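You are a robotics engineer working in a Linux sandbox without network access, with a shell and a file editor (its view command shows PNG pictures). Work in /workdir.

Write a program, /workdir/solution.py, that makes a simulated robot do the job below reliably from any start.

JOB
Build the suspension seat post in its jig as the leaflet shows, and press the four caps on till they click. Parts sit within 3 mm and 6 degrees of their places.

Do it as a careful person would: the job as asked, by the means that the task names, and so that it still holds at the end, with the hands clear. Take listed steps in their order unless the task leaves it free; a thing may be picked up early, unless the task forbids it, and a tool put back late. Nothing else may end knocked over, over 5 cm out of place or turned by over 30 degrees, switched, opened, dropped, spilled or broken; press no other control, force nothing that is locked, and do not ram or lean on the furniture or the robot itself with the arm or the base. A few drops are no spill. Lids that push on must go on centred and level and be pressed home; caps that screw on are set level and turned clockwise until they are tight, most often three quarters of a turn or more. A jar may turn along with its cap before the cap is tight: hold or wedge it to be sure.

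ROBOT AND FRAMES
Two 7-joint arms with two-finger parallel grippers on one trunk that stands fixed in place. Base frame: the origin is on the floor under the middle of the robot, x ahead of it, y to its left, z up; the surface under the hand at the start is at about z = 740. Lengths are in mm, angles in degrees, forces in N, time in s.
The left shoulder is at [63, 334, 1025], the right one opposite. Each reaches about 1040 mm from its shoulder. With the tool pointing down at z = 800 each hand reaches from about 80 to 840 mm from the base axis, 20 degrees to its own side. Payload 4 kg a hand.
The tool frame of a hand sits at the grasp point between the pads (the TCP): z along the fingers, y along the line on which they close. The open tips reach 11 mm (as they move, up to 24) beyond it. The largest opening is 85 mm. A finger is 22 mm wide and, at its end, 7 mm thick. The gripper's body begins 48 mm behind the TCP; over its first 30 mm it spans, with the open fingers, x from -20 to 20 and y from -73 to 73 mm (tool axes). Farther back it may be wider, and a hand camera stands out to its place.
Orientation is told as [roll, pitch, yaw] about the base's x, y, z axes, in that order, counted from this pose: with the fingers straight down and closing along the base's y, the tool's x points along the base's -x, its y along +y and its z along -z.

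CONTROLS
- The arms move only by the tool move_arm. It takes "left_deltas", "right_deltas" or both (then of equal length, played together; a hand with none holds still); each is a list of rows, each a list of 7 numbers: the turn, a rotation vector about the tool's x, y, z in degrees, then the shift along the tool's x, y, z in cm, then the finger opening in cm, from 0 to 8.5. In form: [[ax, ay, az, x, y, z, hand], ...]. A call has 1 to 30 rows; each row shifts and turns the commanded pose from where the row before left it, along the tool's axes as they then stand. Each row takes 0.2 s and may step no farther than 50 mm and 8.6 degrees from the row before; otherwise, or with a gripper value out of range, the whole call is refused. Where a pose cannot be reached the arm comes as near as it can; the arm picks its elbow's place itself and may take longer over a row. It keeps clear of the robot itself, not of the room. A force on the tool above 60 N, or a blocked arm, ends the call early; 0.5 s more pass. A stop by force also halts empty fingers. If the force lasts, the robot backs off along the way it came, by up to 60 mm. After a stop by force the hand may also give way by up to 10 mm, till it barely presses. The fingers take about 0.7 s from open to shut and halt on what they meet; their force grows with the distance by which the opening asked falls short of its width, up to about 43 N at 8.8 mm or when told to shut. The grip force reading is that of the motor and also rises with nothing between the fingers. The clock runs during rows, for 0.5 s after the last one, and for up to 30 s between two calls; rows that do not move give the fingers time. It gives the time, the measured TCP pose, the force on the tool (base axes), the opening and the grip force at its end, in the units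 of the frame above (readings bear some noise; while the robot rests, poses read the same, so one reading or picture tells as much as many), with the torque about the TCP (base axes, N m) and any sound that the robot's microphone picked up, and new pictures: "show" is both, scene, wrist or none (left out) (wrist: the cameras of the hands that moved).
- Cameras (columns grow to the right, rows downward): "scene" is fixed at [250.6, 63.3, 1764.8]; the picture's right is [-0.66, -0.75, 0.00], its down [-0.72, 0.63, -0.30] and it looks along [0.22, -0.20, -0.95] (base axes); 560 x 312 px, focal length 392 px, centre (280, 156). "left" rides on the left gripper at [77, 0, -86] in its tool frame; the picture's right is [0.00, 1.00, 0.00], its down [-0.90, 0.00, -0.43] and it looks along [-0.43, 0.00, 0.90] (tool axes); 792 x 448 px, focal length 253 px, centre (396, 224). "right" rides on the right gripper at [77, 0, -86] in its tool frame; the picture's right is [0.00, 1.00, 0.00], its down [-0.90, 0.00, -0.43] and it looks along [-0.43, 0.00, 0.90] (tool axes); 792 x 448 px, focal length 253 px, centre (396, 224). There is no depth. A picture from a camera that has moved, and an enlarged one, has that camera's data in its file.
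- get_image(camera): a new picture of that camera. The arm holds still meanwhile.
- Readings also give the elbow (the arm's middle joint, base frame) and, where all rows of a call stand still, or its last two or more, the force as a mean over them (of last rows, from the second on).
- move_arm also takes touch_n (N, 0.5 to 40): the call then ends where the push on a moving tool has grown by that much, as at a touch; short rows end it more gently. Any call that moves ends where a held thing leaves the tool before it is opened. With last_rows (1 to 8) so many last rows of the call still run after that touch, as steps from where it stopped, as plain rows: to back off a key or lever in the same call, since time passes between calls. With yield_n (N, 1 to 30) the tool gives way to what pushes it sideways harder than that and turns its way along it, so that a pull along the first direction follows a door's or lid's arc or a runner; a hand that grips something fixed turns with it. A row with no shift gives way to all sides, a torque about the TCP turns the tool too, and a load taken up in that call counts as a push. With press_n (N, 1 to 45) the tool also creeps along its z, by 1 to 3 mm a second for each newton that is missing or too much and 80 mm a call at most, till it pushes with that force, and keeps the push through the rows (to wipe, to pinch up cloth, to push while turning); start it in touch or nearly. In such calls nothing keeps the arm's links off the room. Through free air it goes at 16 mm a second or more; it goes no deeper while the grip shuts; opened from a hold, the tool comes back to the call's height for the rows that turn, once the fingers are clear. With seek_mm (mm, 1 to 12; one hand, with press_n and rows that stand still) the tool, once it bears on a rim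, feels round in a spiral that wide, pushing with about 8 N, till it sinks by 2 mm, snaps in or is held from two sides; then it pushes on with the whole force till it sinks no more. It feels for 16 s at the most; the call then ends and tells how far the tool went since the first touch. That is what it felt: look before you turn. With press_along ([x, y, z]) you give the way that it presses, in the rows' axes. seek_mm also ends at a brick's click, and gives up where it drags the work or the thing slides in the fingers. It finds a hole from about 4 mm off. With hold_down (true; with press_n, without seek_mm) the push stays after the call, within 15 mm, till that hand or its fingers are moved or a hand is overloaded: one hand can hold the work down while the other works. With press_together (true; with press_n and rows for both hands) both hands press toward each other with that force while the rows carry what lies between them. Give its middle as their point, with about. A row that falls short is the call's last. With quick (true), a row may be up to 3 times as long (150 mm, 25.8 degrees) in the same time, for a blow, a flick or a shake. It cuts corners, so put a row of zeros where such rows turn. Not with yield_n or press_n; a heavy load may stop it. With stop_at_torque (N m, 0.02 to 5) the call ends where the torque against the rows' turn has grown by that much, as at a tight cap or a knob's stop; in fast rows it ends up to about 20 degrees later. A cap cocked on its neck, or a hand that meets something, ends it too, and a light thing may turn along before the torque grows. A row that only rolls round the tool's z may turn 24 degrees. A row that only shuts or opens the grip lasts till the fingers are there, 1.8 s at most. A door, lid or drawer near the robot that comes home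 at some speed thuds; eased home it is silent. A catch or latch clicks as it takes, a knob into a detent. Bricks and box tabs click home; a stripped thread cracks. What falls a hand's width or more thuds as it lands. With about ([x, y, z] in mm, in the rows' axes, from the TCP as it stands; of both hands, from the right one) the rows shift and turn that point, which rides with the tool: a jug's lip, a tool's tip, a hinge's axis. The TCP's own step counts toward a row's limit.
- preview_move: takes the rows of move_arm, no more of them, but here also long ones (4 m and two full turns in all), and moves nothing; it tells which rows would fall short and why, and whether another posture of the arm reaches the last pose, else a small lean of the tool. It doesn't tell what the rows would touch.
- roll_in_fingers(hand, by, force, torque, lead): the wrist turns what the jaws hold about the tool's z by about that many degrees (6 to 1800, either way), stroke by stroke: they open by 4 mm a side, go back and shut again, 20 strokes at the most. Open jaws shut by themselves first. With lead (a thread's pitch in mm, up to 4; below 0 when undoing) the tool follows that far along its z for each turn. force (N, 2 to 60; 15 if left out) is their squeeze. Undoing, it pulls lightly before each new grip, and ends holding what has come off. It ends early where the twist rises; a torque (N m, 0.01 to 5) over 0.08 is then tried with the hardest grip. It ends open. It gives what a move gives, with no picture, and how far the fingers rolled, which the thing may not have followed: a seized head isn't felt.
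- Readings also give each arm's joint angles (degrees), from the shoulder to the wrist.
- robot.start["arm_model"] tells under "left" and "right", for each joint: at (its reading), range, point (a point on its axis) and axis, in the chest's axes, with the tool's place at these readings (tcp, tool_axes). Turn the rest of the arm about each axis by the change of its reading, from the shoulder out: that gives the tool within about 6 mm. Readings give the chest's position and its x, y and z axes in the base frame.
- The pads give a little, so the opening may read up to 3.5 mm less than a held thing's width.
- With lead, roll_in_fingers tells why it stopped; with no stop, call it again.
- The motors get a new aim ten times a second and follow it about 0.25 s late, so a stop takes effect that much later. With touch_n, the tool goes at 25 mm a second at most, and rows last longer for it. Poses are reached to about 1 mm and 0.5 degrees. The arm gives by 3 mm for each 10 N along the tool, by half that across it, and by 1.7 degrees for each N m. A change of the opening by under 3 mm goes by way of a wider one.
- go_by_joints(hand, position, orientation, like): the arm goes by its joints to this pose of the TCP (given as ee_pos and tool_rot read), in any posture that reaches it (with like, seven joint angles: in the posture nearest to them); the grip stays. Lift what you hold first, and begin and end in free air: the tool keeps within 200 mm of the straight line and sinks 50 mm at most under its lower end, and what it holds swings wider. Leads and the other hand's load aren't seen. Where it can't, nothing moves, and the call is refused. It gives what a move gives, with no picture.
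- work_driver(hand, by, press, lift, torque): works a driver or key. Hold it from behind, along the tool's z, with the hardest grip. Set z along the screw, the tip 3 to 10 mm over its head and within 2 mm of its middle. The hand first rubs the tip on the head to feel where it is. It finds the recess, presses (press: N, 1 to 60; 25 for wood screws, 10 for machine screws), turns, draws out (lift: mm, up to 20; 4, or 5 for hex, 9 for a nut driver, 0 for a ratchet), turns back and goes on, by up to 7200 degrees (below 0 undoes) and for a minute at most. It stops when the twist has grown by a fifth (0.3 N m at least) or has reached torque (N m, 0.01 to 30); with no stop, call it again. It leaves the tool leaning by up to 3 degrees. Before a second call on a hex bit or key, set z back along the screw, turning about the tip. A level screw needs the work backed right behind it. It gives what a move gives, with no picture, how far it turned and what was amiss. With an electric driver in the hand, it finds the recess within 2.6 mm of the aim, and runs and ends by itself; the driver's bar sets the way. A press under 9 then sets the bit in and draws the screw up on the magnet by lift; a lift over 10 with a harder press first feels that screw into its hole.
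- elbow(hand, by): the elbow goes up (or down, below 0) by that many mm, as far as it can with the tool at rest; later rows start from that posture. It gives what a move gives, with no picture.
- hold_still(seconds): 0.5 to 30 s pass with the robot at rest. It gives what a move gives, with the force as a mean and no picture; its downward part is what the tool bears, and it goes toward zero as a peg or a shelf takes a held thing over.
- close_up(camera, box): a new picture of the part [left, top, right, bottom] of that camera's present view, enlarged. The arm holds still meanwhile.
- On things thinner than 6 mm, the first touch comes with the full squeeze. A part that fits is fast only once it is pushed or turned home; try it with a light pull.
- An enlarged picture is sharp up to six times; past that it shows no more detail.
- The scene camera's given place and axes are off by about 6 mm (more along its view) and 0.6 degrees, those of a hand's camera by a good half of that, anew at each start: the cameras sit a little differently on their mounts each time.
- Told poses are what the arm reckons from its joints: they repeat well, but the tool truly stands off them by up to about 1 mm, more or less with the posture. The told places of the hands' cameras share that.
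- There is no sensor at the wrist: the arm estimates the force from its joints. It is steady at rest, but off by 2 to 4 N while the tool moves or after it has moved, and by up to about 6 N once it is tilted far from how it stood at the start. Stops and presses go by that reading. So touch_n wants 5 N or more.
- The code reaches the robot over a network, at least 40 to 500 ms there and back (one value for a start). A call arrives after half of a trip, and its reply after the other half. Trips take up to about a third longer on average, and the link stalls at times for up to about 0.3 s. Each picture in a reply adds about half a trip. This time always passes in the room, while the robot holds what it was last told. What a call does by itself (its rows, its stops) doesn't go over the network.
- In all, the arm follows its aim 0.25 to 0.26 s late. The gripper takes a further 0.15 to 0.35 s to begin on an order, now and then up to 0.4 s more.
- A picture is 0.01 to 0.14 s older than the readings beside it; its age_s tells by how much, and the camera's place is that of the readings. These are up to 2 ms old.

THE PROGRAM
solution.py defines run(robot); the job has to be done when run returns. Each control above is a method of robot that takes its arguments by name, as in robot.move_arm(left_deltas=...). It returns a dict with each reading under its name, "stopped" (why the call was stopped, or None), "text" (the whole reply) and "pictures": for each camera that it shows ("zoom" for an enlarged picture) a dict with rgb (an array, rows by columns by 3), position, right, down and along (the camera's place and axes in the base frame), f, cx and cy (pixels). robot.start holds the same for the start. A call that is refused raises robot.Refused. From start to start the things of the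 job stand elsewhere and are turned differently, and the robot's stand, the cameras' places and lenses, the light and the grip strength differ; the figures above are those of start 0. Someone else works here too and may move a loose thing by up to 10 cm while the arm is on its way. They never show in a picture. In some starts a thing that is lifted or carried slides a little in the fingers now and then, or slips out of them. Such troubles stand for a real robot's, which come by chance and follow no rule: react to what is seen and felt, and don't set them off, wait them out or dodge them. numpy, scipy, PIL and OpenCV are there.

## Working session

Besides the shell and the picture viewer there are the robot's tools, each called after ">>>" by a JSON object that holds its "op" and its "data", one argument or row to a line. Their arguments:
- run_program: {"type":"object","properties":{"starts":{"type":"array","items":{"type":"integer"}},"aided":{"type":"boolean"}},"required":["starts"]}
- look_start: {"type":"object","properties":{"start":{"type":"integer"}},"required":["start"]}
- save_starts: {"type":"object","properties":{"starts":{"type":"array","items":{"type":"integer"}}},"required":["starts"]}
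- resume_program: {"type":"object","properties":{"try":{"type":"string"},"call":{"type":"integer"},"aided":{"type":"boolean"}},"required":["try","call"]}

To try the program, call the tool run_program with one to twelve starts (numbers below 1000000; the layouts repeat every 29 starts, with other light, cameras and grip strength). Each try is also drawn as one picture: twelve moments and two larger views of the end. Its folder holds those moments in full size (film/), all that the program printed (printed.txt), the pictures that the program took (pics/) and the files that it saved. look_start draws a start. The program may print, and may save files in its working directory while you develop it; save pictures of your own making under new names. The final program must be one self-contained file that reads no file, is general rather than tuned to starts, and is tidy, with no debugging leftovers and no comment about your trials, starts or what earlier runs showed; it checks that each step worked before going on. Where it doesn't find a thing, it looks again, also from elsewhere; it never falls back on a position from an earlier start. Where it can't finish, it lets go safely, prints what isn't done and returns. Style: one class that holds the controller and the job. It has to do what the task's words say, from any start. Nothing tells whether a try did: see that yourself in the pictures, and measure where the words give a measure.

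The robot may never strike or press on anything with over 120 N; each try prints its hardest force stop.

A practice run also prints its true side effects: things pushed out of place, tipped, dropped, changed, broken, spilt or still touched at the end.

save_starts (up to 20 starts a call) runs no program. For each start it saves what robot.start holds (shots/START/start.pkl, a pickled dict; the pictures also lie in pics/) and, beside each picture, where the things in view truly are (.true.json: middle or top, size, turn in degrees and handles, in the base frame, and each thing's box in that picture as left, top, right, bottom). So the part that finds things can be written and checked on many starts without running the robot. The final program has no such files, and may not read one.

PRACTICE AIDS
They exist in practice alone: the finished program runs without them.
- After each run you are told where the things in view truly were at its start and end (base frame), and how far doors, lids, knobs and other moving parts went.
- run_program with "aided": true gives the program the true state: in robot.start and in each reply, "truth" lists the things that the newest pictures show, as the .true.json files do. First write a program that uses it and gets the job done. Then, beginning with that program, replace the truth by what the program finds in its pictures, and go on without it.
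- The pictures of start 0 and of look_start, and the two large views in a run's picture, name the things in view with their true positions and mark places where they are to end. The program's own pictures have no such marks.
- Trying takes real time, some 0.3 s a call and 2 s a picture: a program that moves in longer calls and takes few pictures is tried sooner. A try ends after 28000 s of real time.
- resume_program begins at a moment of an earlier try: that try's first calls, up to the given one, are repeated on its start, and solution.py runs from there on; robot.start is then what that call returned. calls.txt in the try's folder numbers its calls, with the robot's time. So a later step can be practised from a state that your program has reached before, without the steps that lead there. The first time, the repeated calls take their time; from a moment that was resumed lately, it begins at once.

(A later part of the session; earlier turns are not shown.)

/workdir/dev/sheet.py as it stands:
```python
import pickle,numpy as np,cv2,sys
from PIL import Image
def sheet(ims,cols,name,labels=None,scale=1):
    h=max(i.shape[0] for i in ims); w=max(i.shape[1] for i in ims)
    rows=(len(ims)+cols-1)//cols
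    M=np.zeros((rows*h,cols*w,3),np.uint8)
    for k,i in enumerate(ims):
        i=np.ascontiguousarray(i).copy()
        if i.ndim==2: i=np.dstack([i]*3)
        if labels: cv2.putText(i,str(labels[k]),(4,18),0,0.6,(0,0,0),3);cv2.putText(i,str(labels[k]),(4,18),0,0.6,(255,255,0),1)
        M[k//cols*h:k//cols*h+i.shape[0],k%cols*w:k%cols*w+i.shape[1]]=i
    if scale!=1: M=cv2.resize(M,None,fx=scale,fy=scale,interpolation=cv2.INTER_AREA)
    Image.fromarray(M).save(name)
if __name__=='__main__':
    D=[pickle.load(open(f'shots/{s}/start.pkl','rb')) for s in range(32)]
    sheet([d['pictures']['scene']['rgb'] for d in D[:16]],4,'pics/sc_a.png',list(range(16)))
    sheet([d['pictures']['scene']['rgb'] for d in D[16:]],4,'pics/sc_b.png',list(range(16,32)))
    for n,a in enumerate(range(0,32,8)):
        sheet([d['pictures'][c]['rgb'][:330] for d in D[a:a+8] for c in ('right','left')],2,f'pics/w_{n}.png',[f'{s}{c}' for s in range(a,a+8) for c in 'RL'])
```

```bash
cd /workdir && cat src/b_vision.py && cat dev/lib.py
```

```text
# ---------------------------------------------------------------- pictures

def told_camera(picture):
    T = np.eye(4)
    T[:3] = np.transpose([picture[key] for key in ('right', 'down', 'along', 'position')])
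    return T


def gradients(rgb):
    """The colour gradient's tensor (xx, xy, yy) and the squared strength that noise reaches."""
    smooth = cv2.GaussianBlur(np.sqrt(rgb.astype(np.float32) + 4), (0, 0), 1)
    gx, gy = cv2.Sobel(smooth, -1, 1, 0) / 8, cv2.Sobel(smooth, -1, 0, 1) / 8
    tensor = np.dstack([(gx * gx).sum(2), (gx * gy).sum(2), (gy * gy).sum(2)])
    return tensor, 9 * max(np.median(tensor[..., 0] + tensor[..., 2]), 4e-4)


def edge_power(tensor, noise, nx, ny):
    """Strength of the edge across a direction, and how clear it is, from 0 to 1."""
    xx, xy, yy = np.moveaxis(tensor, -1, 0)
    power = np.maximum(xx * nx * nx + 2 * xy * nx * ny + yy * ny * ny, 0)
    share = power / (xx + yy + 1e-9)
    return np.sqrt(power), share * share * share * power / (power + noise)


def make_view(picture, camera, depth, hidden=()):
    """A picture made ready for things about that far away; the hidden solids are masked."""
    rgb = np.asarray(picture['rgb'], np.uint8)
    view = Record(rgb=rgb, camera=camera, f=picture['f'], size=np.array(rgb.shape[1::-1]),
                  centre=np.array([picture['cx'], picture['cy']]) - .5)
    view.blind = cover(view, hidden, 2)
    view.tensor, view.noise = gradients(rgb)
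    view.tensor[view.blind] = 0
    view.shrink = min(1., depth / view.f / .55)
    small = cv2.resize(rgb, None, fx=view.shrink, fy=view.shrink, interpolation=cv2.INTER_AREA)
    tensor, noise = gradients(small)
    tensor[cv2.resize(np.uint8(view.blind), small.shape[1::-1]) > 0] = 0
    ways = np.arange(8) * np.pi / 8
    view.clear = []
    for nx, ny in np.float32([np.cos(ways), np.sin(ways)]).T:
        clear = cv2.dilate(edge_power(tensor, 3 * noise, nx, ny)[1], np.ones((3, 3)))
        view.clear.append(cv2.GaussianBlur(clear, (0, 0), .8))
    hue, colour, light = cv2.split(cv2.cvtColor(cv2.blur(rgb, (3, 3)), cv2.COLOR_RGB2HSV))
    view.red = ((hue < 8) | (hue > 171)) & (colour > 90) & (light > 40)
    view.yellow = (hue > 15) & (hue < 30) & (colour > 150) & (light > 50)
    view.grey = (colour < 90) | (light < 45)
    return view


def project(view, points):
    """Pixels and depths of points."""
    q = (np.asarray(points) - view.camera[:3, 3]) @ view.camera[:3, :3]
    depth = np.maximum(q[..., 2:], 1)
    return view.centre + view.f * q[..., :2] / depth, depth[..., 0]


def on_level(view, pixels, z):
    """Where the rays through pixels meet a level plane."""
    q = (np.asarray(pixels, float) - view.centre) / view.f
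    ray = q @ view.camera[:3, :2].T + view.camera[:3, 2]
    return view.camera[:3, 3] + ray * (z - view.camera[2, 3]) / np.minimum(ray[..., 2:], -1e-3)


def cover(view, bodies, rim=0):
    """The pixels that convex solids take up, with a rim."""
    mask = np.zeros(view.rgb.shape[:2], np.uint8)
    for body in bodies:
        pixels, depth = project(view, body)
        if (depth > 1).sum() > 2:
            pixels = np.clip(pixels[depth > 1], -2e4, 2e4)
            cv2.fillConvexPoly(mask, cv2.convexHull(np.int32(pixels + .5)), 1)
    return cv2.dilate(mask, np.ones((2 * rim + 1, 2 * rim + 1))) > 0


def flatten(view, edges):
    """Pixels, normals and depths of edge samples, and which of them the picture shows."""
    pixels, depth = project(view, edges[:, :3])
    way = project(view, edges[:, :3] + .1 * edges[:, 3:])[0] - pixels
    inside = ((pixels > 3) & (pixels < view.size - 4)).all(1)
    inside[inside] = ~view.blind[tuple(np.int32(pixels[inside, ::-1] + .5).T)]
    return pixels, way[:, ::-1] * [1, -1] / (norm(way, axis=1)[:, None] + 1e-9), depth, inside


def observe(view, edges, reach):
    """For the samples in view: point, way in which it shifts the edge, offset found, weight."""
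    pixels, normal, depth, inside = flatten(view, edges)
    points, pixels, normal, depth = edges[inside, :3], pixels[inside], normal[inside], depth[inside]
    if not len(points):
        return points, points, depth, depth
    span = max(2, reach * view.f / depth.mean())
    t = np.arange(-int(span) - 1, int(span) + 2)
    line = np.float32(pixels[:, None] + normal[:, None] * t[:, None])
    tensor = cv2.remap(view.tensor, line[..., 0], line[..., 1], cv2.INTER_LINEAR)
    power, clear = edge_power(tensor, view.noise, normal[:, :1], normal[:, 1:])
    before, here, after = power[:, :-2], power[:, 1:-1], power[:, 2:]
    clear = clear[:, 1:-1] * (here >= before) * (here > after)
    best = np.arange(len(points)), np.argmax(clear * here ** .25 * np.exp(-(t[1:-1] / span) ** 2), 1)
    between = (before - after)[best] / (2 * (before - 2 * here + after)[best] - 1e-9)
    offset = (t[best[1] + 1] + np.clip(between, -.5, .5)) * depth / view.f
    way = np.c_[normal, -(normal * (pixels - view.centre)).sum(1) / view.f] @ view.camera[:3, :3].T
    return points, way, offset, clear[best]


def agreement(view, kind, T):
    """How well a picture shows a thing at a pose, from 0 to 1."""
    edges = seen_edges(kind, T, view)
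    slack = max(.5, 1.2 * project(view, T[:3, 3])[1] / view.f)
    _, _, offset, weight = observe(view, edges, slack)
    least = .35 if kind in ('jig', 'leaflet', 'post') else .7
    score = np.sum(weight * np.exp(-(offset / slack) ** 2)) / max(len(offset), least * len(edges))
    if kind in ('jig', 'leaflet') or not score:
        return score
    colour = {'link': view.red, 'damper': view.yellow}.get(kind, view.grey)
    area = cover(view, solids(kind, T)) & ~view.blind
    return score * min(1, colour[area].sum() / (.6 * area.sum() + 1))


def refine(views, kind, T, slack, reaches=(2.5, 1.2, .6), axes=np.eye(4)):
    """Draws a pose onto the edges in the pictures and returns its score and itself.

    slack tells how far it may be off along and about the three axes.
    """
    slack = np.r_[slack[:3], np.radians(slack[3:])]
    first, change, pivot = T, np.zeros(6), axes.copy()
    pivot[:3, 3] = middle(kind, T)
    for reach in reaches:
        points, way, offset, weight = map(np.concatenate, zip(
            *[observe(view, seen_edges(kind, T, view), reach) for view in views]))
        way = way @ pivot[:3, :3]
        A = np.c_[way, np.cross(put(inv(pivot), points) - change[:3], way)]
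        step = np.zeros(6)
        for _ in range(4):
            w = 4 * weight / (1 + (3 * (offset - A @ step) / reach) ** 2)
            step = np.linalg.solve(A.T @ (A * w[:, None]) + np.diag(slack ** -2.),
                                   A.T @ (w * offset) - change / slack ** 2)
        change += step
        T = pivot @ twist(change) @ inv(pivot) @ first
    return np.mean([agreement(view, kind, T) for view in views]), T


def slide(view, kind, T, radius):
    """Shifts a pose on its level, by up to radius, to where its outline fits best."""
    edges = seen_edges(kind, T, view)
    edges = edges[::len(edges) // 70 + 1]
    pixels, normal, _, _ = flatten(view, edges)
    centre = middle(kind, T)
    origin, depth = project(view, centre)
    r = int(min(radius * view.f / depth * view.shrink, 250)) + 1
    total = np.zeros((2 * r + 1, 2 * r + 1), np.float32)
    rows, columns = view.clear[0].shape
    ways = np.int32(np.round(np.arctan2(normal[:, 1], normal[:, 0]) * 8 / np.pi)) % 8
    for (u, v), way in zip(np.int32(np.floor((pixels + .5) * view.shrink)).tolist(), ways):
        u0, u1, v0, v1 = max(u - r, 0), min(u + r + 1, columns), max(v - r, 0), min(v + r + 1, rows)
        if u0 < u1 and v0 < v1:
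            total[v0 - v + r:v1 - v + r, u0 - u + r:u1 - u + r] += view.clear[way][v0:v1, u0:u1]
    _, best, _, at = cv2.minMaxLoc(total)
    found = on_level(view, origin + (np.array(at) - r) / view.shrink, centre[2])
    return best / len(edges), pose(found - centre) @ T
import pickle,glob,sys,time,numpy as np
np.set_printoptions(precision=2,suppress=True,linewidth=200)
src=''.join(open(f).read() for f in sorted(glob.glob('/workdir/src/[a-z]_*.py')))
open('/workdir/dev/sol.py','w').write(src)
from sol import *
from sheet import sheet
ALL=[9,20,29,33,37,40,41,43,45,51,52,53,54,57]
KIND={'pivot pin':'pin','pin cap':'cap','rubber damper':'damper','red link':'link','seat post':'post','saddle cradle':'cradle'}
def load(s):
    D=pickle.load(open(f'/workdir/data/{s}.pkl','rb')); D['cal']=pickle.load(open(f'/workdir/data/cal{s}.pkl','rb')); return D
def view(D,k,depth=None):
    p=D['pics'][k]; cam=p['tool']@D['cal'][p['hand']][0]
    v=make_view(p,cam,depth or cam[2,3]-760,[put(p['tool'],block(*b)) for b in finger_boxes(p['width'])]); v.hand=p['hand']; v.tool=p['tool']; return v
def draw(v,kind,T,im=None,col=(255,0,255)):
    im=v.rgb.copy() if im is None else im
    for u in project(v,seen_edges(kind,T,v)[:,:3])[0]:
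        if abs(u).max()<5000: cv2.circle(im,tuple(map(int,np.round(u*8))),5,col,-1,cv2.LINE_AA,3)
    return im
```

```bash
cd /workdir && cat dev/g1.py
```

```text
import pickle, time
import numpy as np
from scipy.spatial.transform import Rotation as Rot
DOWN=np.diag([-1.,1.,-1.])
def pose(p,yaw=0,tilt=0,roll=0,base=DOWN):
    T=np.eye(4); T[:3,:3]=Rot.from_euler('xyz',[roll,tilt,yaw],degrees=True).as_matrix()@base; T[:3,3]=p; return T
def angles(T): return Rot.from_matrix(T[:3,:3]@DOWN).as_euler('xyz',degrees=True)[::-1]
def rod(a,t):
    K=np.array([[0,-a[2],a[1]],[a[2],0,-a[0]],[-a[1],a[0],0]]); return np.eye(3)+np.sin(t)*K+(1-np.cos(t))*K@K
inv=np.linalg.inv
class Kin:
    def __init__(s,start,h):
        m=start['arm_model'][h]; s.h=h
        A=np.array(start['chest axes']).T; c=np.array(start['chest position'])
        s.at=np.radians(m['at']); s.lim=np.radians(m['range']); s.pt=np.array(m['point'])@A.T+c; s.ax=np.array(m['axis'])@A.T
        s.ax/=np.linalg.norm(s.ax,axis=1)[:,None]
        s.p=A@m['tcp']+c; s.R=pose([0,0,0],*start[h+'_tool_rot'][::-1])[:3,:3]; s.sg=1 if h=='right' else -1
    def fk(s,q):
        R=np.eye(3); t=np.zeros(3); P=[];W=[]
        for i in range(7):
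            P.append(R@s.pt[i]+t); W.append(R@s.ax[i])
            Q=rod(s.ax[i],q[i]-s.at[i]); t=t+R@(s.pt[i]-Q@s.pt[i]); R=R@Q
        p=R@s.p+t; P=np.array(P);W=np.array(W)
        return p,R@s.R,np.vstack([np.cross(W,p-P).T/300,W.T]),P
    def az(s,T):
        w=T[:3,3]-309*T[:3,2]-s.pt[1]; return np.arctan2(w[1],w[0])
    def ik(s,T):
        p,R=T[:3,3],T[:3,:3]; az=s.az(T)
        yaw=np.arctan2(-R[0,1],R[1,1])
        q=np.array([s.sg*az,.6,0,1.4,0,1.2,(s.sg*(yaw-az))%(2*np.pi)-np.pi])
        for it in range(60):
            pc,Rc,J,P=s.fk(q); e=np.r_[(p-pc)/300,Rot.from_matrix(R@Rc.T).as_rotvec()]
            Ji=J.T@np.linalg.inv(J@J.T+1e-3*np.eye(6))
            pull=np.zeros(7); pull[2]=-q[2]*.5
            mid=s.lim.mean(1); half=(s.lim[:,1]-s.lim[:,0])/2; over=np.maximum(0,abs(q-mid)-(half-.35))
            pull-=2*over*np.sign(q-mid)
            d=Ji@e+(pull-Ji@J@pull)*(it<40)
            q+=d*min(1,.4/abs(d).max())
            if abs(d).max()<1e-3: break
        return np.degrees(q),np.degrees(np.minimum(q-s.lim[:,0],s.lim[:,1]-q).min()) if np.linalg.norm(e)<2e-3 else -99
class X:
    def __init__(s,robot):
        s.r=robot; s.now=robot.start; s.cmd={}; s.k={}; s.mount={}
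        for h in ('left','right'):
            s.cmd[h]=s.tool(h); s.k[h]=Kin(robot.start,h); s.mount[h]=inv(s.tool(h))@s.camT(robot.start['pictures'][h])
    def camT(s,p):
        T=np.eye(4); T[:3]=np.array([p['right'],p['down'],p['along'],p['position']]).T; return T
    def tool(s,h): return pose(s.now[h+'_ee_pos'],*s.now[h+'_tool_rot'][::-1])
    def unwound(s,h,T,q7):
        a=angles(T); near=np.degrees(s.k[h].az(T))+s.k[h].sg*(q7+180); a[0]+=360*round((near-a[0])/360); return a
    def go(s,h,T,g=85):
        T0=s.cmd[h]; q,m=s.k[h].ik(T)
        a0=s.unwound(h,T0,s.now[h+'_joint angles'][6]); a1=s.unwound(h,T,q[6])
        n=int(np.ceil(max(np.linalg.norm(T[:3,3]-T0[:3,3])/45,np.linalg.norm(a1-a0)/8,1))); rows=[]; A=T0
        for u in np.arange(1,n+1)/n:
            Bn=pose(T0[:3,3]*(1-u)+T[:3,3]*u,*(a0*(1-u)+a1*u)); D=inv(A)@Bn; A=Bn
            rows.append([*map(float,Rot.from_matrix(D[:3,:3]).as_rotvec(degrees=True)),*map(float,D[:3,3]/10),g/10])
        for i in range(0,n,30): s.now=s.r.move_arm(**{h+'_deltas':rows[i:i+30]})
        s.cmd[h]=T; e=np.linalg.norm(s.tool(h)[:3,3]-T[:3,3])
        if e>2.5 or s.now['stopped']: s.cmd[h]=s.tool(h)
        if e>2.5: print(h,s.now['time'],T[:3,3].round(),angles(T).round(),'err %.1f'%e,'m %d'%m,q.round(),s.now[h+'_joint angles'],s.now['stopped'] or '')
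    def jump(s,h,T):
        q,m=s.k[h].ik(T)
        s.now=s.r.go_by_joints(hand=h,position=list(map(float,T[:3,3])),orientation=list(map(float,angles(T)[::-1])),like=list(map(float,q)))
        s.cmd[h]=T; print(h,'jump',s.now['time'],T[:3,3].round(),m,q.round(),s.now[h+'_joint angles'])
    def snap(s,h,P,span):
        C=s.tool(h)@s.mount[h]; q=(inv(C)@np.r_[P,1])[:3]; u=396+253.3*q[0]/q[2]; v=224+253.3*q[1]/q[2]
        w=int(np.clip(253.3*span/q[2],132,792)); hh=int(round(w*448/792))
        l=int(np.clip(u-w/2,0,792-w)); t=int(np.clip(v-hh/2,0,448-hh))
        before=s.tool(h)
        r=s.r.close_up(camera=h,box=[l,t,l+w,t+hh])
        if not hasattr(s,'told'): s.told=1; print(list(r)); print(r['text'])
        p=dict(r['pictures']['zoom']); p['before']=before
        if h+'_ee_pos' in r: s.now=r
        p['tool']=s.tool(h); p['truth']=r.get('truth'); p['width']=s.now[h+'_gripper_width']; p['hand']=h; return p
def run(robot):
    x=X(robot); P={}; T={}
    def note(tr):
        for t in tr or []: T[(t['name'],tuple(t['centre']))]=t
    note(robot.start['truth'])
    def of(n): return [np.array(t['centre'],float) for t in T.values() if t['name']==n]
    V=lambda *a:np.array(a,float)
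    B=of('saddle cradle')[0]-[90,-90,0]; B[2]=752
    def view(Pt,yaw,H,off=9):
        A=pose([0,0,0],yaw); A[:3,3]=Pt+[0,0,H-86]+A[:3,0]*(H*np.tan(np.radians(off))-77); return A
    def pic(name,h,Pt,span): P[name]=x.snap(h,Pt,span); note(P[name]['truth'])
    mid=B+[-60,-22,14]
    park={'left':pose([330,480,1000],150),'right':pose([330,-480,1000],-150)}
    for h,sg in (('left',1),('right',-1)):
        for i,y in enumerate((100,340)):
            c=B+[20,sg*y,0]
            if i==0:
                if h=='left': x.jump('right',park['right'])
                x.jump(h,view(c,sg*90,400))
            else: x.go(h,view(c,sg*90,400))
            pic(f'tile{h}{i}',h,c,570)
            if i==0: pic(f'wide{h}',h,c,5000)
        if h=='left': x.go(h,park[h])
    P['scene']=robot.get_image(camera='scene')['pictures']['scene']
    for h,sg in (('right',-1),('left',1)):
        az=np.degrees(np.arctan2(mid[1]-sg*334,mid[0]-63))
        for i,(dy,H,off) in enumerate([(100,200,20),(180,170,8),(260,200,20),(180,260,25)]):
            x.go(h,view(mid,az+sg*dy,H,off)); pic(f'cal{h}{i}',h,mid,H*1.25)
        things=[t for t in T.values() if t['name'] in('pivot pin','pin cap','rubber damper','saddle cradle','seat post') or t['name']=='red link' and t['centre'][0]>B[0]+100]
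        things=[t for t in things if (t['centre'][1]>B[1]+20)==(h=='left')]
        things.sort(key=lambda t:sg*t['centre'][1])
        for i,t in enumerate(things):
            c=np.array(t['centre'],float); az=np.degrees(np.arctan2(c[1]-sg*334,c[0]-63)); span=130
            yaw=az+sg*(100 if c[0]>B[0]+150 else 160); d=c.copy()
            if t['name']=='red link': yaw=90; span=260
            if t['name']=='saddle cradle': yaw=180; span=220
            if t['name']=='seat post':
                yaw=t['yaw']+180; u=V(np.cos(np.radians(yaw)),np.sin(np.radians(yaw)),0); d=c-u*30; c=c-u*85; span=280
            A=pose([d[0],d[1],860],yaw)
            while x.k[h].ik(A)[1]<5 and A[0,3]>d[0]-100: A[:2,3]-=10*V(np.cos(np.radians(az)),np.sin(np.radians(az)))
            x.go(h,A,45); pic(f'look{h}{i}',h,c,span); P[f'look{h}{i}']['thing']=t
            if 10<t['tilt']<170:
                A=view(c,yaw+sg*50,200,0)
                while x.k[h].ik(A)[1]<5 and A[0,3]>d[0]-200: A[:2,3]-=10*V(np.cos(np.radians(az)),np.sin(np.radians(az)))
                x.go(h,A,45); pic(f'look{h}{i}b',h,c,span); P[f'look{h}{i}b']['thing']=t
        x.go(h,pose(x.cmd[h][:3,3]*[1,1,0]+[-40,0,930],*angles(x.cmd[h])))
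        if h=='right': x.go(h,park[h])
    pickle.dump(dict(pics=P,things=list(T.values()),B=B,start=robot.start),open('data.pkl','wb'))
```

```bash
cd /workdir && cat dev/e6.py && cat dev/base.py && cat dev/v2.py && cat dev/sheet.py
```

```text
def run(robot):
    x=X(robot); P={}
    T=robot.start['truth']
    def of(n): return [np.array(t['centre'],float) for t in T if t['name']==n]
    def tr(*names):
        r=x.r.get_image(camera='scene')
        for t in r['truth']:
            if t['name'] in names: print('   T',t['name'],t['centre'],t['yaw'],t['tilt'],t['foot_top_z'])
    def pic(name,h,p,k): P[name]=x.aim(h,p,k); P[name]['name']=name
    B=np.array([440,100,0.])
    H=[B+[-98.8,9.5,766],B+[-50.8,9.5,766],B+[-69.2,-53.9,766],B+[-21.2,-53.9,766]]
    V=lambda *a:np.array(a,float)
    Z=lambda p,z:V(p[0],p[1],z)
    mid=np.mean(H,0)
    x.jump('left',[400,450,950],ori(60))
    h='right'
    x.jump(h,Z(mid,900),ori(-30))
    for i,(yaw,d) in enumerate([(-30,0),(-110,0),(-190,0),(-110,90)]):
        x.go(h,Z(mid,880)-ori(yaw)[:,0]*d,ori(yaw)); pic(f'calR{i}',h,mid,3)
    for i,p in enumerate(of('pivot pin')):
        R=ori(-90); foot=p[2]-25.5+.5
        x.go(h,Z(p,860)-R[:,0]*77,R,30); pic(f'pin{i}_top',h,p,4)
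        x.go(h,Z(p,860)); pic(f'pin{i}_pre',h,p,4)
        x.go(h,Z(p,foot+25+24),step=25); x.go(h,g=0)
        x.go(h,Z(p,880)); x.go(h,Z(H[i],880)); x.fine(h,Z(H[i],766+8+49)); pic(f'pin{i}_hand',h,Z(H[i],790),4)
        x.go(h,Z(H[i],760+49-2),step=3,touch_n=6)
        x.go(h,g=25); x.go(h,Z(H[i],870)); pic(f'pin{i}_after',h,Z(H[i],780),3)
    tr('pivot pin')
    links=sorted(of('red link'),key=lambda p:p[0])
    def link(i,z):
        p=links[i]; t=(H[i%2]+H[i%2+2])/2; R=ori(-90)
        x.go(h,Z(p,870),R,32); pic(f'link{i}_pre',h,p,2.5)
        x.go(h,Z(p,761+24-.5),step=25); x.go(h,g=0)
        x.go(h,Z(p,860)); x.go(h,Z(t,860),ori(-65)); x.fine(h,Z(t,815+24)); pic(f'link{i}_hand',h,Z(t,815),3)
        x.go(h,Z(t,z+24-2),step=4,touch_n=6)
        x.go(h,g=28); x.go(h,Z(t,870)); pic(f'link{i}_after',h,Z(t,790),2.5)
    link(0,766); link(1,766); tr('red link','pivot pin')
    x.go(h,[400,-300,950])
    h='left'; R=ori(90)
    for i,(yaw,d) in enumerate([(10,0),(90,0),(170,0),(90,90)]):
        x.go(h,Z(mid,900)-ori(yaw)[:,0]*d,ori(yaw)); pic(f'calL{i}',h,mid,3)
    p=V(530,109.5+85,773.5); t=Z((H[0]+H[1])/2+[0,85,0],0)
    x.go(h,Z(p,870),R,45); pic('post_pre',h,p-[0,60,0],2)
    x.go(h,Z(p,773.5+24-8),step=25); x.go(h,g=0)
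    x.go(h,Z(p,860),step=20); x.last=x.r.hold_still(seconds=1); print(x.last['left_contact_force'],x.last['left_wrist_torque'])
    x.go(h,Z(t,860)); x.fine(h,Z(t,816+12.5+16)); pic('post_hand',h,Z(t-[0,85,0],840),3); pic('post_hand2',h,Z(t-[0,40,0],840),1.5)
    x.go(h,Z(t,771+12.5+16-2),step=4,touch_n=6)
    x.go(h,g=45); x.go(h,Z(t,880)); pic('post_after',h,Z(t-[0,85,0],790),2.5); tr('seat post','pivot pin')
    x.go(h,[400,450,950])
    h='right'; R=ori(-180)
    hc=V(530,100-83.3,0); off=V(18,-7.3,0); p=hc+off; t=(H[2]+H[3])/2+off
    x.go(h,Z(p,880),R,55); pic('cradle_pre',h,Z(hc,786),3)
    x.go(h,Z(p,786-14+22),step=25); x.go(h,g=0)
    x.go(h,Z(p,865),step=20); x.go(h,Z(t,865)); x.fine(h,Z(t,816+11+22)); pic('cradle_hand',h,Z(t-off,840),3)
    x.go(h,Z(t,771+11+22-2),step=4,touch_n=6)
    x.go(h,g=50); x.go(h,Z(t,880)); pic('cradle_after',h,Z(t-off,796),2.5); tr('saddle cradle','pivot pin')
    x.go(h,[400,-300,950])
    h='left'; R=ori(90); p=of('rubber damper')[0]; t=mid
    x.go(h,Z(p,870),R,55); pic('damper_pre',h,p,3)
    x.go(h,Z(p,p[2]-5+22),step=25); x.go(h,g=0)
    x.go(h,Z(p,860)); x.go(h,Z(t,860)); x.fine(h,Z(t,802+7+22)); pic('damper_hand',h,Z(t,810),3)
    x.go(h,Z(t,771+7+22-2),step=4,touch_n=8)
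    x.go(h,g=48); x.go(h,Z(t,880)); pic('damper_after',h,Z(t,796),2.5); tr('rubber damper')
    x.go(h,[400,450,950])
    h='right'; link(2,796); link(3,796); tr('red link')
    x.go(h,[400,-300,950])
    h='left'; R=ori(90)
    for i,p in enumerate(of('pin cap')):
        foot=p[2]-6
        x.go(h,Z(p,860),R,32); pic(f'cap{i}_pre',h,p,5)
        x.go(h,Z(p,foot+3+24),step=25); x.go(h,g=0)
        x.go(h,Z(p,860)); x.go(h,Z(H[i],860)); x.fine(h,Z(H[i],815+27)); pic(f'cap{i}_hand',h,Z(H[i],815),5)
        x.go(h,Z(H[i],801+27-2),step=2,touch_n=6)
        if i<2:
            x.go(h,hold=6,press_n=25+15*i)
        x.go(h,g=28); x.go(h,Z(H[i],850)); pic(f'cap{i}_mid',h,Z(H[i],808),5)
        x.go(h,g=0); x.go(h,Z(H[i],830),step=2,touch_n=6)
        for f in (15,25,35,45): x.go(h,hold=4,press_n=f)
        x.go(h,Z(H[i],870),g=0); x.go(h,g=50); pic(f'cap{i}_after',h,Z(H[i],808),3)
    tr('pin cap','pivot pin','red link')
    x.go(h,[400,450,950])
    pickle.dump(P,open('shots.pkl','wb'))
import numpy as np, json, pickle, time
from scipy.spatial.transform import Rotation as Rot
R0=np.diag([-1.,1.,-1.])
def rot(r,p,y): return Rot.from_euler('xyz',[r,p,y],degrees=True).as_matrix()@R0
def ori(yaw,tilt=0): return rot(0,tilt,yaw)   # tilt>0: camera up
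def rod(a,t):
    K=np.array([[0,-a[2],a[1]],[a[2],0,-a[0]],[-a[1],a[0],0]]); return np.eye(3)+np.sin(t)*K+(1-np.cos(t))*K@K
class Kin:
    def __init__(s,start,h):
        m=start['arm_model'][h]; s.h=h
        A=np.array(start['chest axes']).T; c=np.array(start['chest position'])
        s.at=np.radians(m['at']); s.lim=np.radians(m['range']); s.pt=np.array(m['point'])@A.T+c; s.ax=np.array(m['axis'])@A.T
        s.ax/=np.linalg.norm(s.ax,axis=1)[:,None]
        s.p=A@m['tcp']+c; s.R=rot(*start[h+'_tool_rot']); s.sg=1 if h=='right' else -1
    def fk(s,q):
        R=np.eye(3); t=np.zeros(3); P=[];W=[]
        for i in range(7):
            P.append(R@s.pt[i]+t); W.append(R@s.ax[i])
            Q=rod(s.ax[i],q[i]-s.at[i]); t=t+R@(s.pt[i]-Q@s.pt[i]); R=R@Q
        p=R@s.p+t; P=np.array(P);W=np.array(W)
        return p,R@s.R,np.vstack([np.cross(W,p-P).T/300,W.T]),P
    def ik(s,p,R,q=None):
        w=p-309*R[:,2]-s.pt[1]; az=np.arctan2(w[1],w[0])
        yaw=np.arctan2(-R[0,1],R[1,1])
        q0=np.array([s.sg*az,.6,0,1.4,0,1.2,(s.sg*(yaw-az))%(2*np.pi)-np.pi])
        q=q0.copy() if q is None else q.copy()
        for it in range(60):
            pc,Rc,J,P=s.fk(q); e=np.r_[(p-pc)/300,Rot.from_matrix(R@Rc.T).as_rotvec()]
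            Ji=J.T@np.linalg.inv(J@J.T+1e-3*np.eye(6))
            pull=np.zeros(7); pull[2]=-q[2]*.5
            mid=s.lim.mean(1); half=(s.lim[:,1]-s.lim[:,0])/2; over=np.maximum(0,abs(q-mid)-(half-.35))
            pull-=2*over*np.sign(q-mid)
            d=Ji@e+(pull-Ji@J@pull)*(it<40)
            q+=d*min(1,.4/abs(d).max())
            if abs(d).max()<1e-3: break
        return q,np.linalg.norm(e),np.degrees(np.minimum(q-s.lim[:,0],s.lim[:,1]-q).min())
class X:
    def __init__(s,robot):
        s.r=robot; s.last=robot.start; s.cmd={}; s.grip={}; s.k={}
        for h in ('left','right'):
            s.sync(h); s.grip[h]=min(85,s.last[h+'_gripper_width'])
            if 'arm_model' in robot.start: s.k[h]=Kin(robot.start,h)
    def meas(s,h): return np.array(s.last[h+'_ee_pos'],float), rot(*s.last[h+'_tool_rot'])
    def sync(s,h): s.cmd[h]=s.meas(h)
    def rows(s,h,p,R,g,step=45,ang=8,n=None,about=None):
        p0,Ra=s.cmd[h]; p=np.array(p,float); a=np.zeros(3) if about is None else np.array(about,float)
        rv=Rot.from_matrix(Ra.T@R).as_rotvec()
        n=n or max(1,int(np.ceil(max(np.linalg.norm(p-p0)/step,np.degrees(np.linalg.norm(rv))/ang))))
        out=[];Rc=Ra;pc=p0
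        for i in range(n):
            Rn=Rc@Rot.from_rotvec(rv/n).as_matrix(); u=(i+1)/n
            pn=(p0+Ra@a)*(1-u)+(p+R@a)*u-Rn@a
            out.append([*map(float,np.degrees(rv/n)),*map(float,Rc.T@(pn-pc)/10),g/10]); Rc=Rn;pc=pn
        s.cmd[h]=(p,R); s.grip[h]=g
        return out
    def tell(s,h,p):
        L=s.last
        extra=[l for l in L['text'].split('\n') if not l.startswith(('left_','right_','time','chest','left j','right j','stopped'))]
        print(h[0],'t',L['time'],'want',np.round(p,1),'got',L[h+'_ee_pos'],L[h+'_tool_rot'],'F',L[h+'_contact_force'],'w',L[h+'_gripper_width'],L[h+'_gripper_force'],'STOP '+L['stopped'][:70] if L['stopped'] else '',extra or '')
    def go(s,h,p=None,R=None,g=None,step=45,ang=8,n=None,hold=0,about=None,**kw):
        p=s.cmd[h][0] if p is None else p; R=s.cmd[h][1] if R is None else R; g=s.grip[h] if g is None else g
        rows=s.rows(h,p,R,g,step,ang,n,about)+[[0,0,0,0,0,0,g/10]]*hold
        for i in range(0,len(rows),30):
            s.last=s.r.move_arm(**{h+'_deltas':rows[i:i+30]},**kw)
            if s.last['stopped']: break
        pm,Rm=s.meas(h)
        if s.last['stopped'] or 'press_n' in kw or (np.linalg.norm(pm-p)>2.5 and np.linalg.norm(s.last[h+'_contact_force'])<6) or Rot.from_matrix(Rm.T@R).magnitude()>.03: s.sync(h)
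        s.tell(h,p); return s.last
    def fine(s,h,p,R=None):
        R=s.cmd[h][1] if R is None else R; p=np.array(p,float)
        s.go(h,p,R)
        if np.linalg.norm(s.meas(h)[0]-p)>.7: s.sync(h); s.go(h,p,R)
    def jump(s,h,p,R):
        p=np.array(p,float); q,e,m=s.k[h].ik(p,R)
        s.last=s.r.go_by_joints(hand=h,position=list(map(float,p)),orientation=list(map(float,Rot.from_matrix(R@R0).as_euler('xyz',degrees=True))),like=list(map(float,np.degrees(q))))
        s.cmd[h]=(p,R); s.tell(h,p); print('   ik',np.degrees(q).round(),round(e,4),round(m),'real',s.last[h+'_joint angles'])
    def cam(s,h):
        p,R=s.meas(h)
        c,sn=0.9031,0.4294
        return p+R@np.array([77,0,-86.]),R@np.array([[0,1,0],[-c,0,-sn],[-sn,0,c]]).T
    def aim(s,h,P,k=6):
        C,A=s.cam(h); q=A.T@(np.array(P,float)-C); u=396+253.3*q[0]/q[2]; v=224+253.3*q[1]/q[2]
        w,hh=792/k,448/k
        l=np.clip(u-w/2,0,792-w); t=np.clip(v-hh/2,0,448-hh)
        r=s.r.close_up(camera=h,box=[int(l),int(t),int(l)+int(w),int(t)+int(hh)])
        p=dict(r['pictures']['zoom']); p['tool']=s.meas(h); p['truth']=r.get('truth'); p['width']=s.last[h+'_gripper_width']; return p
from v1 import *
def turned(*profile):
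    pr=np.array(profile,float); solid=np.zeros((220,90),np.uint8)
    cv2.fillPoly(solid,[np.int32(pr[:,:2]*4+[0,4])],1)
    solid=cv2.erode(np.c_[solid[:,:1],solid],np.ones((3,3)))[:,1:]
    return Bag(profile=pr,solid=solid,height=pr[:,1].max())
SEAT=np.vstack([arc(-24,0,11.8,90,270),[[-.9,-11.8],[-.9,-18.3]],arc(14.8,-31.7,19.7,137,43),[[30.7,-18.3],[30.7,-9.8]],arc(24,0,11.8,-55,48)])
BORES=[arc(-24,0,5.65),arc(24,0,5.65)]
SHAPES=dict(
 pin=turned((0,0,0),(9,0,1),(9,6,1),(5,6,1),(5,45,0),(2.8,51,1),(0,51,0)),
 cap=turned((0,9,0),(5.2,9,0),(5.2,0,1),(9,0,1),(9,10,0),(8.4,11.8,0),(7,12.8,0),(6,13,0),(0,13,0)),
 damper=turned((0,0,0),(17,0,1),(19,2,1),(19,22,1),(17,24,1),(0,24,0)),
 link=Bag(height=5,top=trace([np.vstack([arc(0,35,10,0,180),arc(0,-35,10,180,360),[[10,35]]]),arc(0,35,5.6),arc(0,-35,5.6)],5)),
 post=Bag(height=25,top=trace([np.vstack([[[-13.4,28.6],[-13.4,11.8]],SEAT,arc(24,0,11.8,48,90),[[13.4,11.8],[13.4,28.6]]])]+BORES,25),tube=np.array([(13.6,30,0),(13.6,249.7,0)])),
 cradle=Bag(height=25,top=trace([np.vstack([arc(28.3,23.3,3.5,0,90),arc(-28.3,23.3,3.5,90,180),[[-31.8,8.8]],SEAT[4:],[[31.8,23.3]]]),[[-30,15.2],[30,15.2],[30,22.2],[-30,22.2],[-30,15.2]]]+BORES,25)))
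def round_edges(sh,eye,step=1.3):
    r,z,sharp=sh.profile.T; nr,nz=np.diff(z),-np.diff(r)
    rho,phi0=np.hypot(*eye[:2])+1e-9,np.arctan2(eye[1],eye[0]); out=[]
    for i in range(1,len(r)-1):
        phi=np.linspace(0,2*np.pi,int(6.3*r[i]/step),endpoint=False)
        a,b=[nr[k]*(rho*np.cos(phi-phi0)-r[i])+nz[k]*(eye[2]-z[i])>0 for k in (i-1,i)]
        phi=phi[(a^b)|(a&b&bool(sharp[i]))]; c,s=np.cos(phi),np.sin(phi)
        out.append(np.c_[r[i]*c,r[i]*s,z[i]+0*c,-s,c,0*c])
    for i in np.flatnonzero(nr>0):
        c=(r[i]-nz[i]*(eye[2]-z[i])/nr[i])/rho; L=np.hypot(nr[i],nz[i]); n=int(L/step)
        if abs(c)<1 and n:
            for phi in phi0+np.arccos(c)*np.array([1,-1]):
                a=np.array([r[i]*np.cos(phi),r[i]*np.sin(phi),z[i]]); d=np.array([-nz[i]*np.cos(phi),-nz[i]*np.sin(phi),nr[i]])
                out.append(np.c_[a+np.outer((np.arange(n)+.5)/n,d),np.tile(d/L,(n,1))])
    E=np.vstack(out); ray=eye-E[:,:3]; Q=E[:,None,:3]+(ray/norm(ray,axis=1)[:,None])[:,None]*np.geomspace(1,55,20)[:,None]
    hid=sh.solid[np.clip(Q[...,2]*4+4.5,0,219).astype(int),np.minimum(np.hypot(Q[...,0],Q[...,1])*4+.5,89).astype(int)].any(1)
    return E[~hid]
def edges(kind,T,v):
    sh=SHAPES[kind]; eye=put(inv(T),v.cam[:3,3])
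    E=round_edges(sh,eye) if hasattr(sh,'profile') else sh.top
    if kind=='post':
        a=np.arctan2(eye[2]-12.5,eye[0]); b=np.arccos(13.6/np.hypot(eye[2]-12.5,eye[0]))
        E=np.vstack([E]+[trace([[[13.6*np.cos(t),32],[13.6*np.cos(t),245]]],12.5+13.6*np.sin(t),4) for t in (a-b,a+b)])
    return np.c_[put(T,E[:,:3]),E[:,3:]@T[:3,:3].T]
def refine(views,kind,T,sd,reach=(2.5,1.2,.6),axes=np.eye(3)):
    sd=np.r_[sd[:3],np.radians(sd[3:])]; x=np.zeros(6); T0=T; F=pose(put(T,[0,0,SHAPES[kind].height/2])); F[:3,:3]=axes
    for L in reach:
        P,g,b,W=map(np.concatenate,zip(*[observe(v,edges(kind,T,v),L) for v in views]))
        g=g@axes; A=np.c_[g,np.cross(put(inv(F),P)-x[:3],g)]; d=np.zeros(6)
        for _ in range(4):
            w=W/(1+((b-A@d)/(L/3))**2)/.5**2
            d=np.linalg.solve(A.T@(A*w[:,None])+np.diag(sd**-2.),A.T@(w*b)-x/sd**2)
        x+=d; T=F@twist(x)@inv(F)@T0
    P,g,b,W=map(np.concatenate,zip(*[observe(v,edges(kind,T,v),.6) for v in views]))
    return T,np.mean(W*np.exp(-(b/.6)**2)) if len(b) else 0
KIND={'pivot pin':'pin','pin cap':'cap','rubber damper':'damper','red link':'link','seat post':'post','saddle cradle':'cradle'}
def truths(t):
    k=KIND[t['name']]; c=np.array(t['centre'],float); h=SHAPES[k].height/2
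    if k=='post': return [pose(c,t['yaw']+90)@pose([0,-115.5,-12])]
    if k=='cradle': return [pose(c,t['yaw']+90)@pose([0,-6.5,-12])]
    if k=='link': return [pose(c,t['yaw']+90)@pose([0,0,-2])]
    return [pose(c+[0,0,.5],y,t['tilt'])@pose([0,0,-h]) for y in (range(0,360,10) if 5<t['tilt']<175 else [0])]
def crop(v,im,P,n=260):
    u,z=project(v,P); w=int(v.f/z*n/7); M=np.array([[n/w/2,0,n/2-u[0]*n/w/2],[0,n/w/2,n/2-u[1]*n/w/2]]); return cv2.warpAffine(im,M,(n,n),flags=cv2.INTER_LINEAR)
import pickle,numpy as np,cv2,sys
from PIL import Image
def sheet(ims,cols,name,labels=None,scale=1):
    h=max(i.shape[0] for i in ims); w=max(i.shape[1] for i in ims)
    rows=(len(ims)+cols-1)//cols
    M=np.zeros((rows*h,cols*w,3),np.uint8)
    for k,i in enumerate(ims):
        i=np.ascontiguousarray(i).copy()
        if i.ndim==2: i=np.dstack([i]*3)
        if labels: cv2.putText(i,str(labels[k]),(4,18),0,0.6,(0,0,0),3);cv2.putText(i,str(labels[k]),(4,18),0,0.6,(255,255,0),1)
        M[k//cols*h:k//cols*h+i.shape[0],k%cols*w:k%cols*w+i.shape[1]]=i
    if scale!=1: M=cv2.resize(M,None,fx=scale,fy=scale,interpolation=cv2.INTER_AREA)
    Image.fromarray(M).save(name)
if __name__=='__main__':
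    D=[pickle.load(open(f'shots/{s}/start.pkl','rb')) for s in range(32)]
    sheet([d['pictures']['scene']['rgb'] for d in D[:16]],4,'pics/sc_a.png',list(range(16)))
    sheet([d['pictures']['scene']['rgb'] for d in D[16:]],4,'pics/sc_b.png',list(range(16,32)))
    for n,a in enumerate(range(0,32,8)):
        sheet([d['pictures'][c]['rgb'][:330] for d in D[a:a+8] for c in ('right','left')],2,f'pics/w_{n}.png',[f'{s}{c}' for s in range(a,a+8) for c in 'RL'])
```

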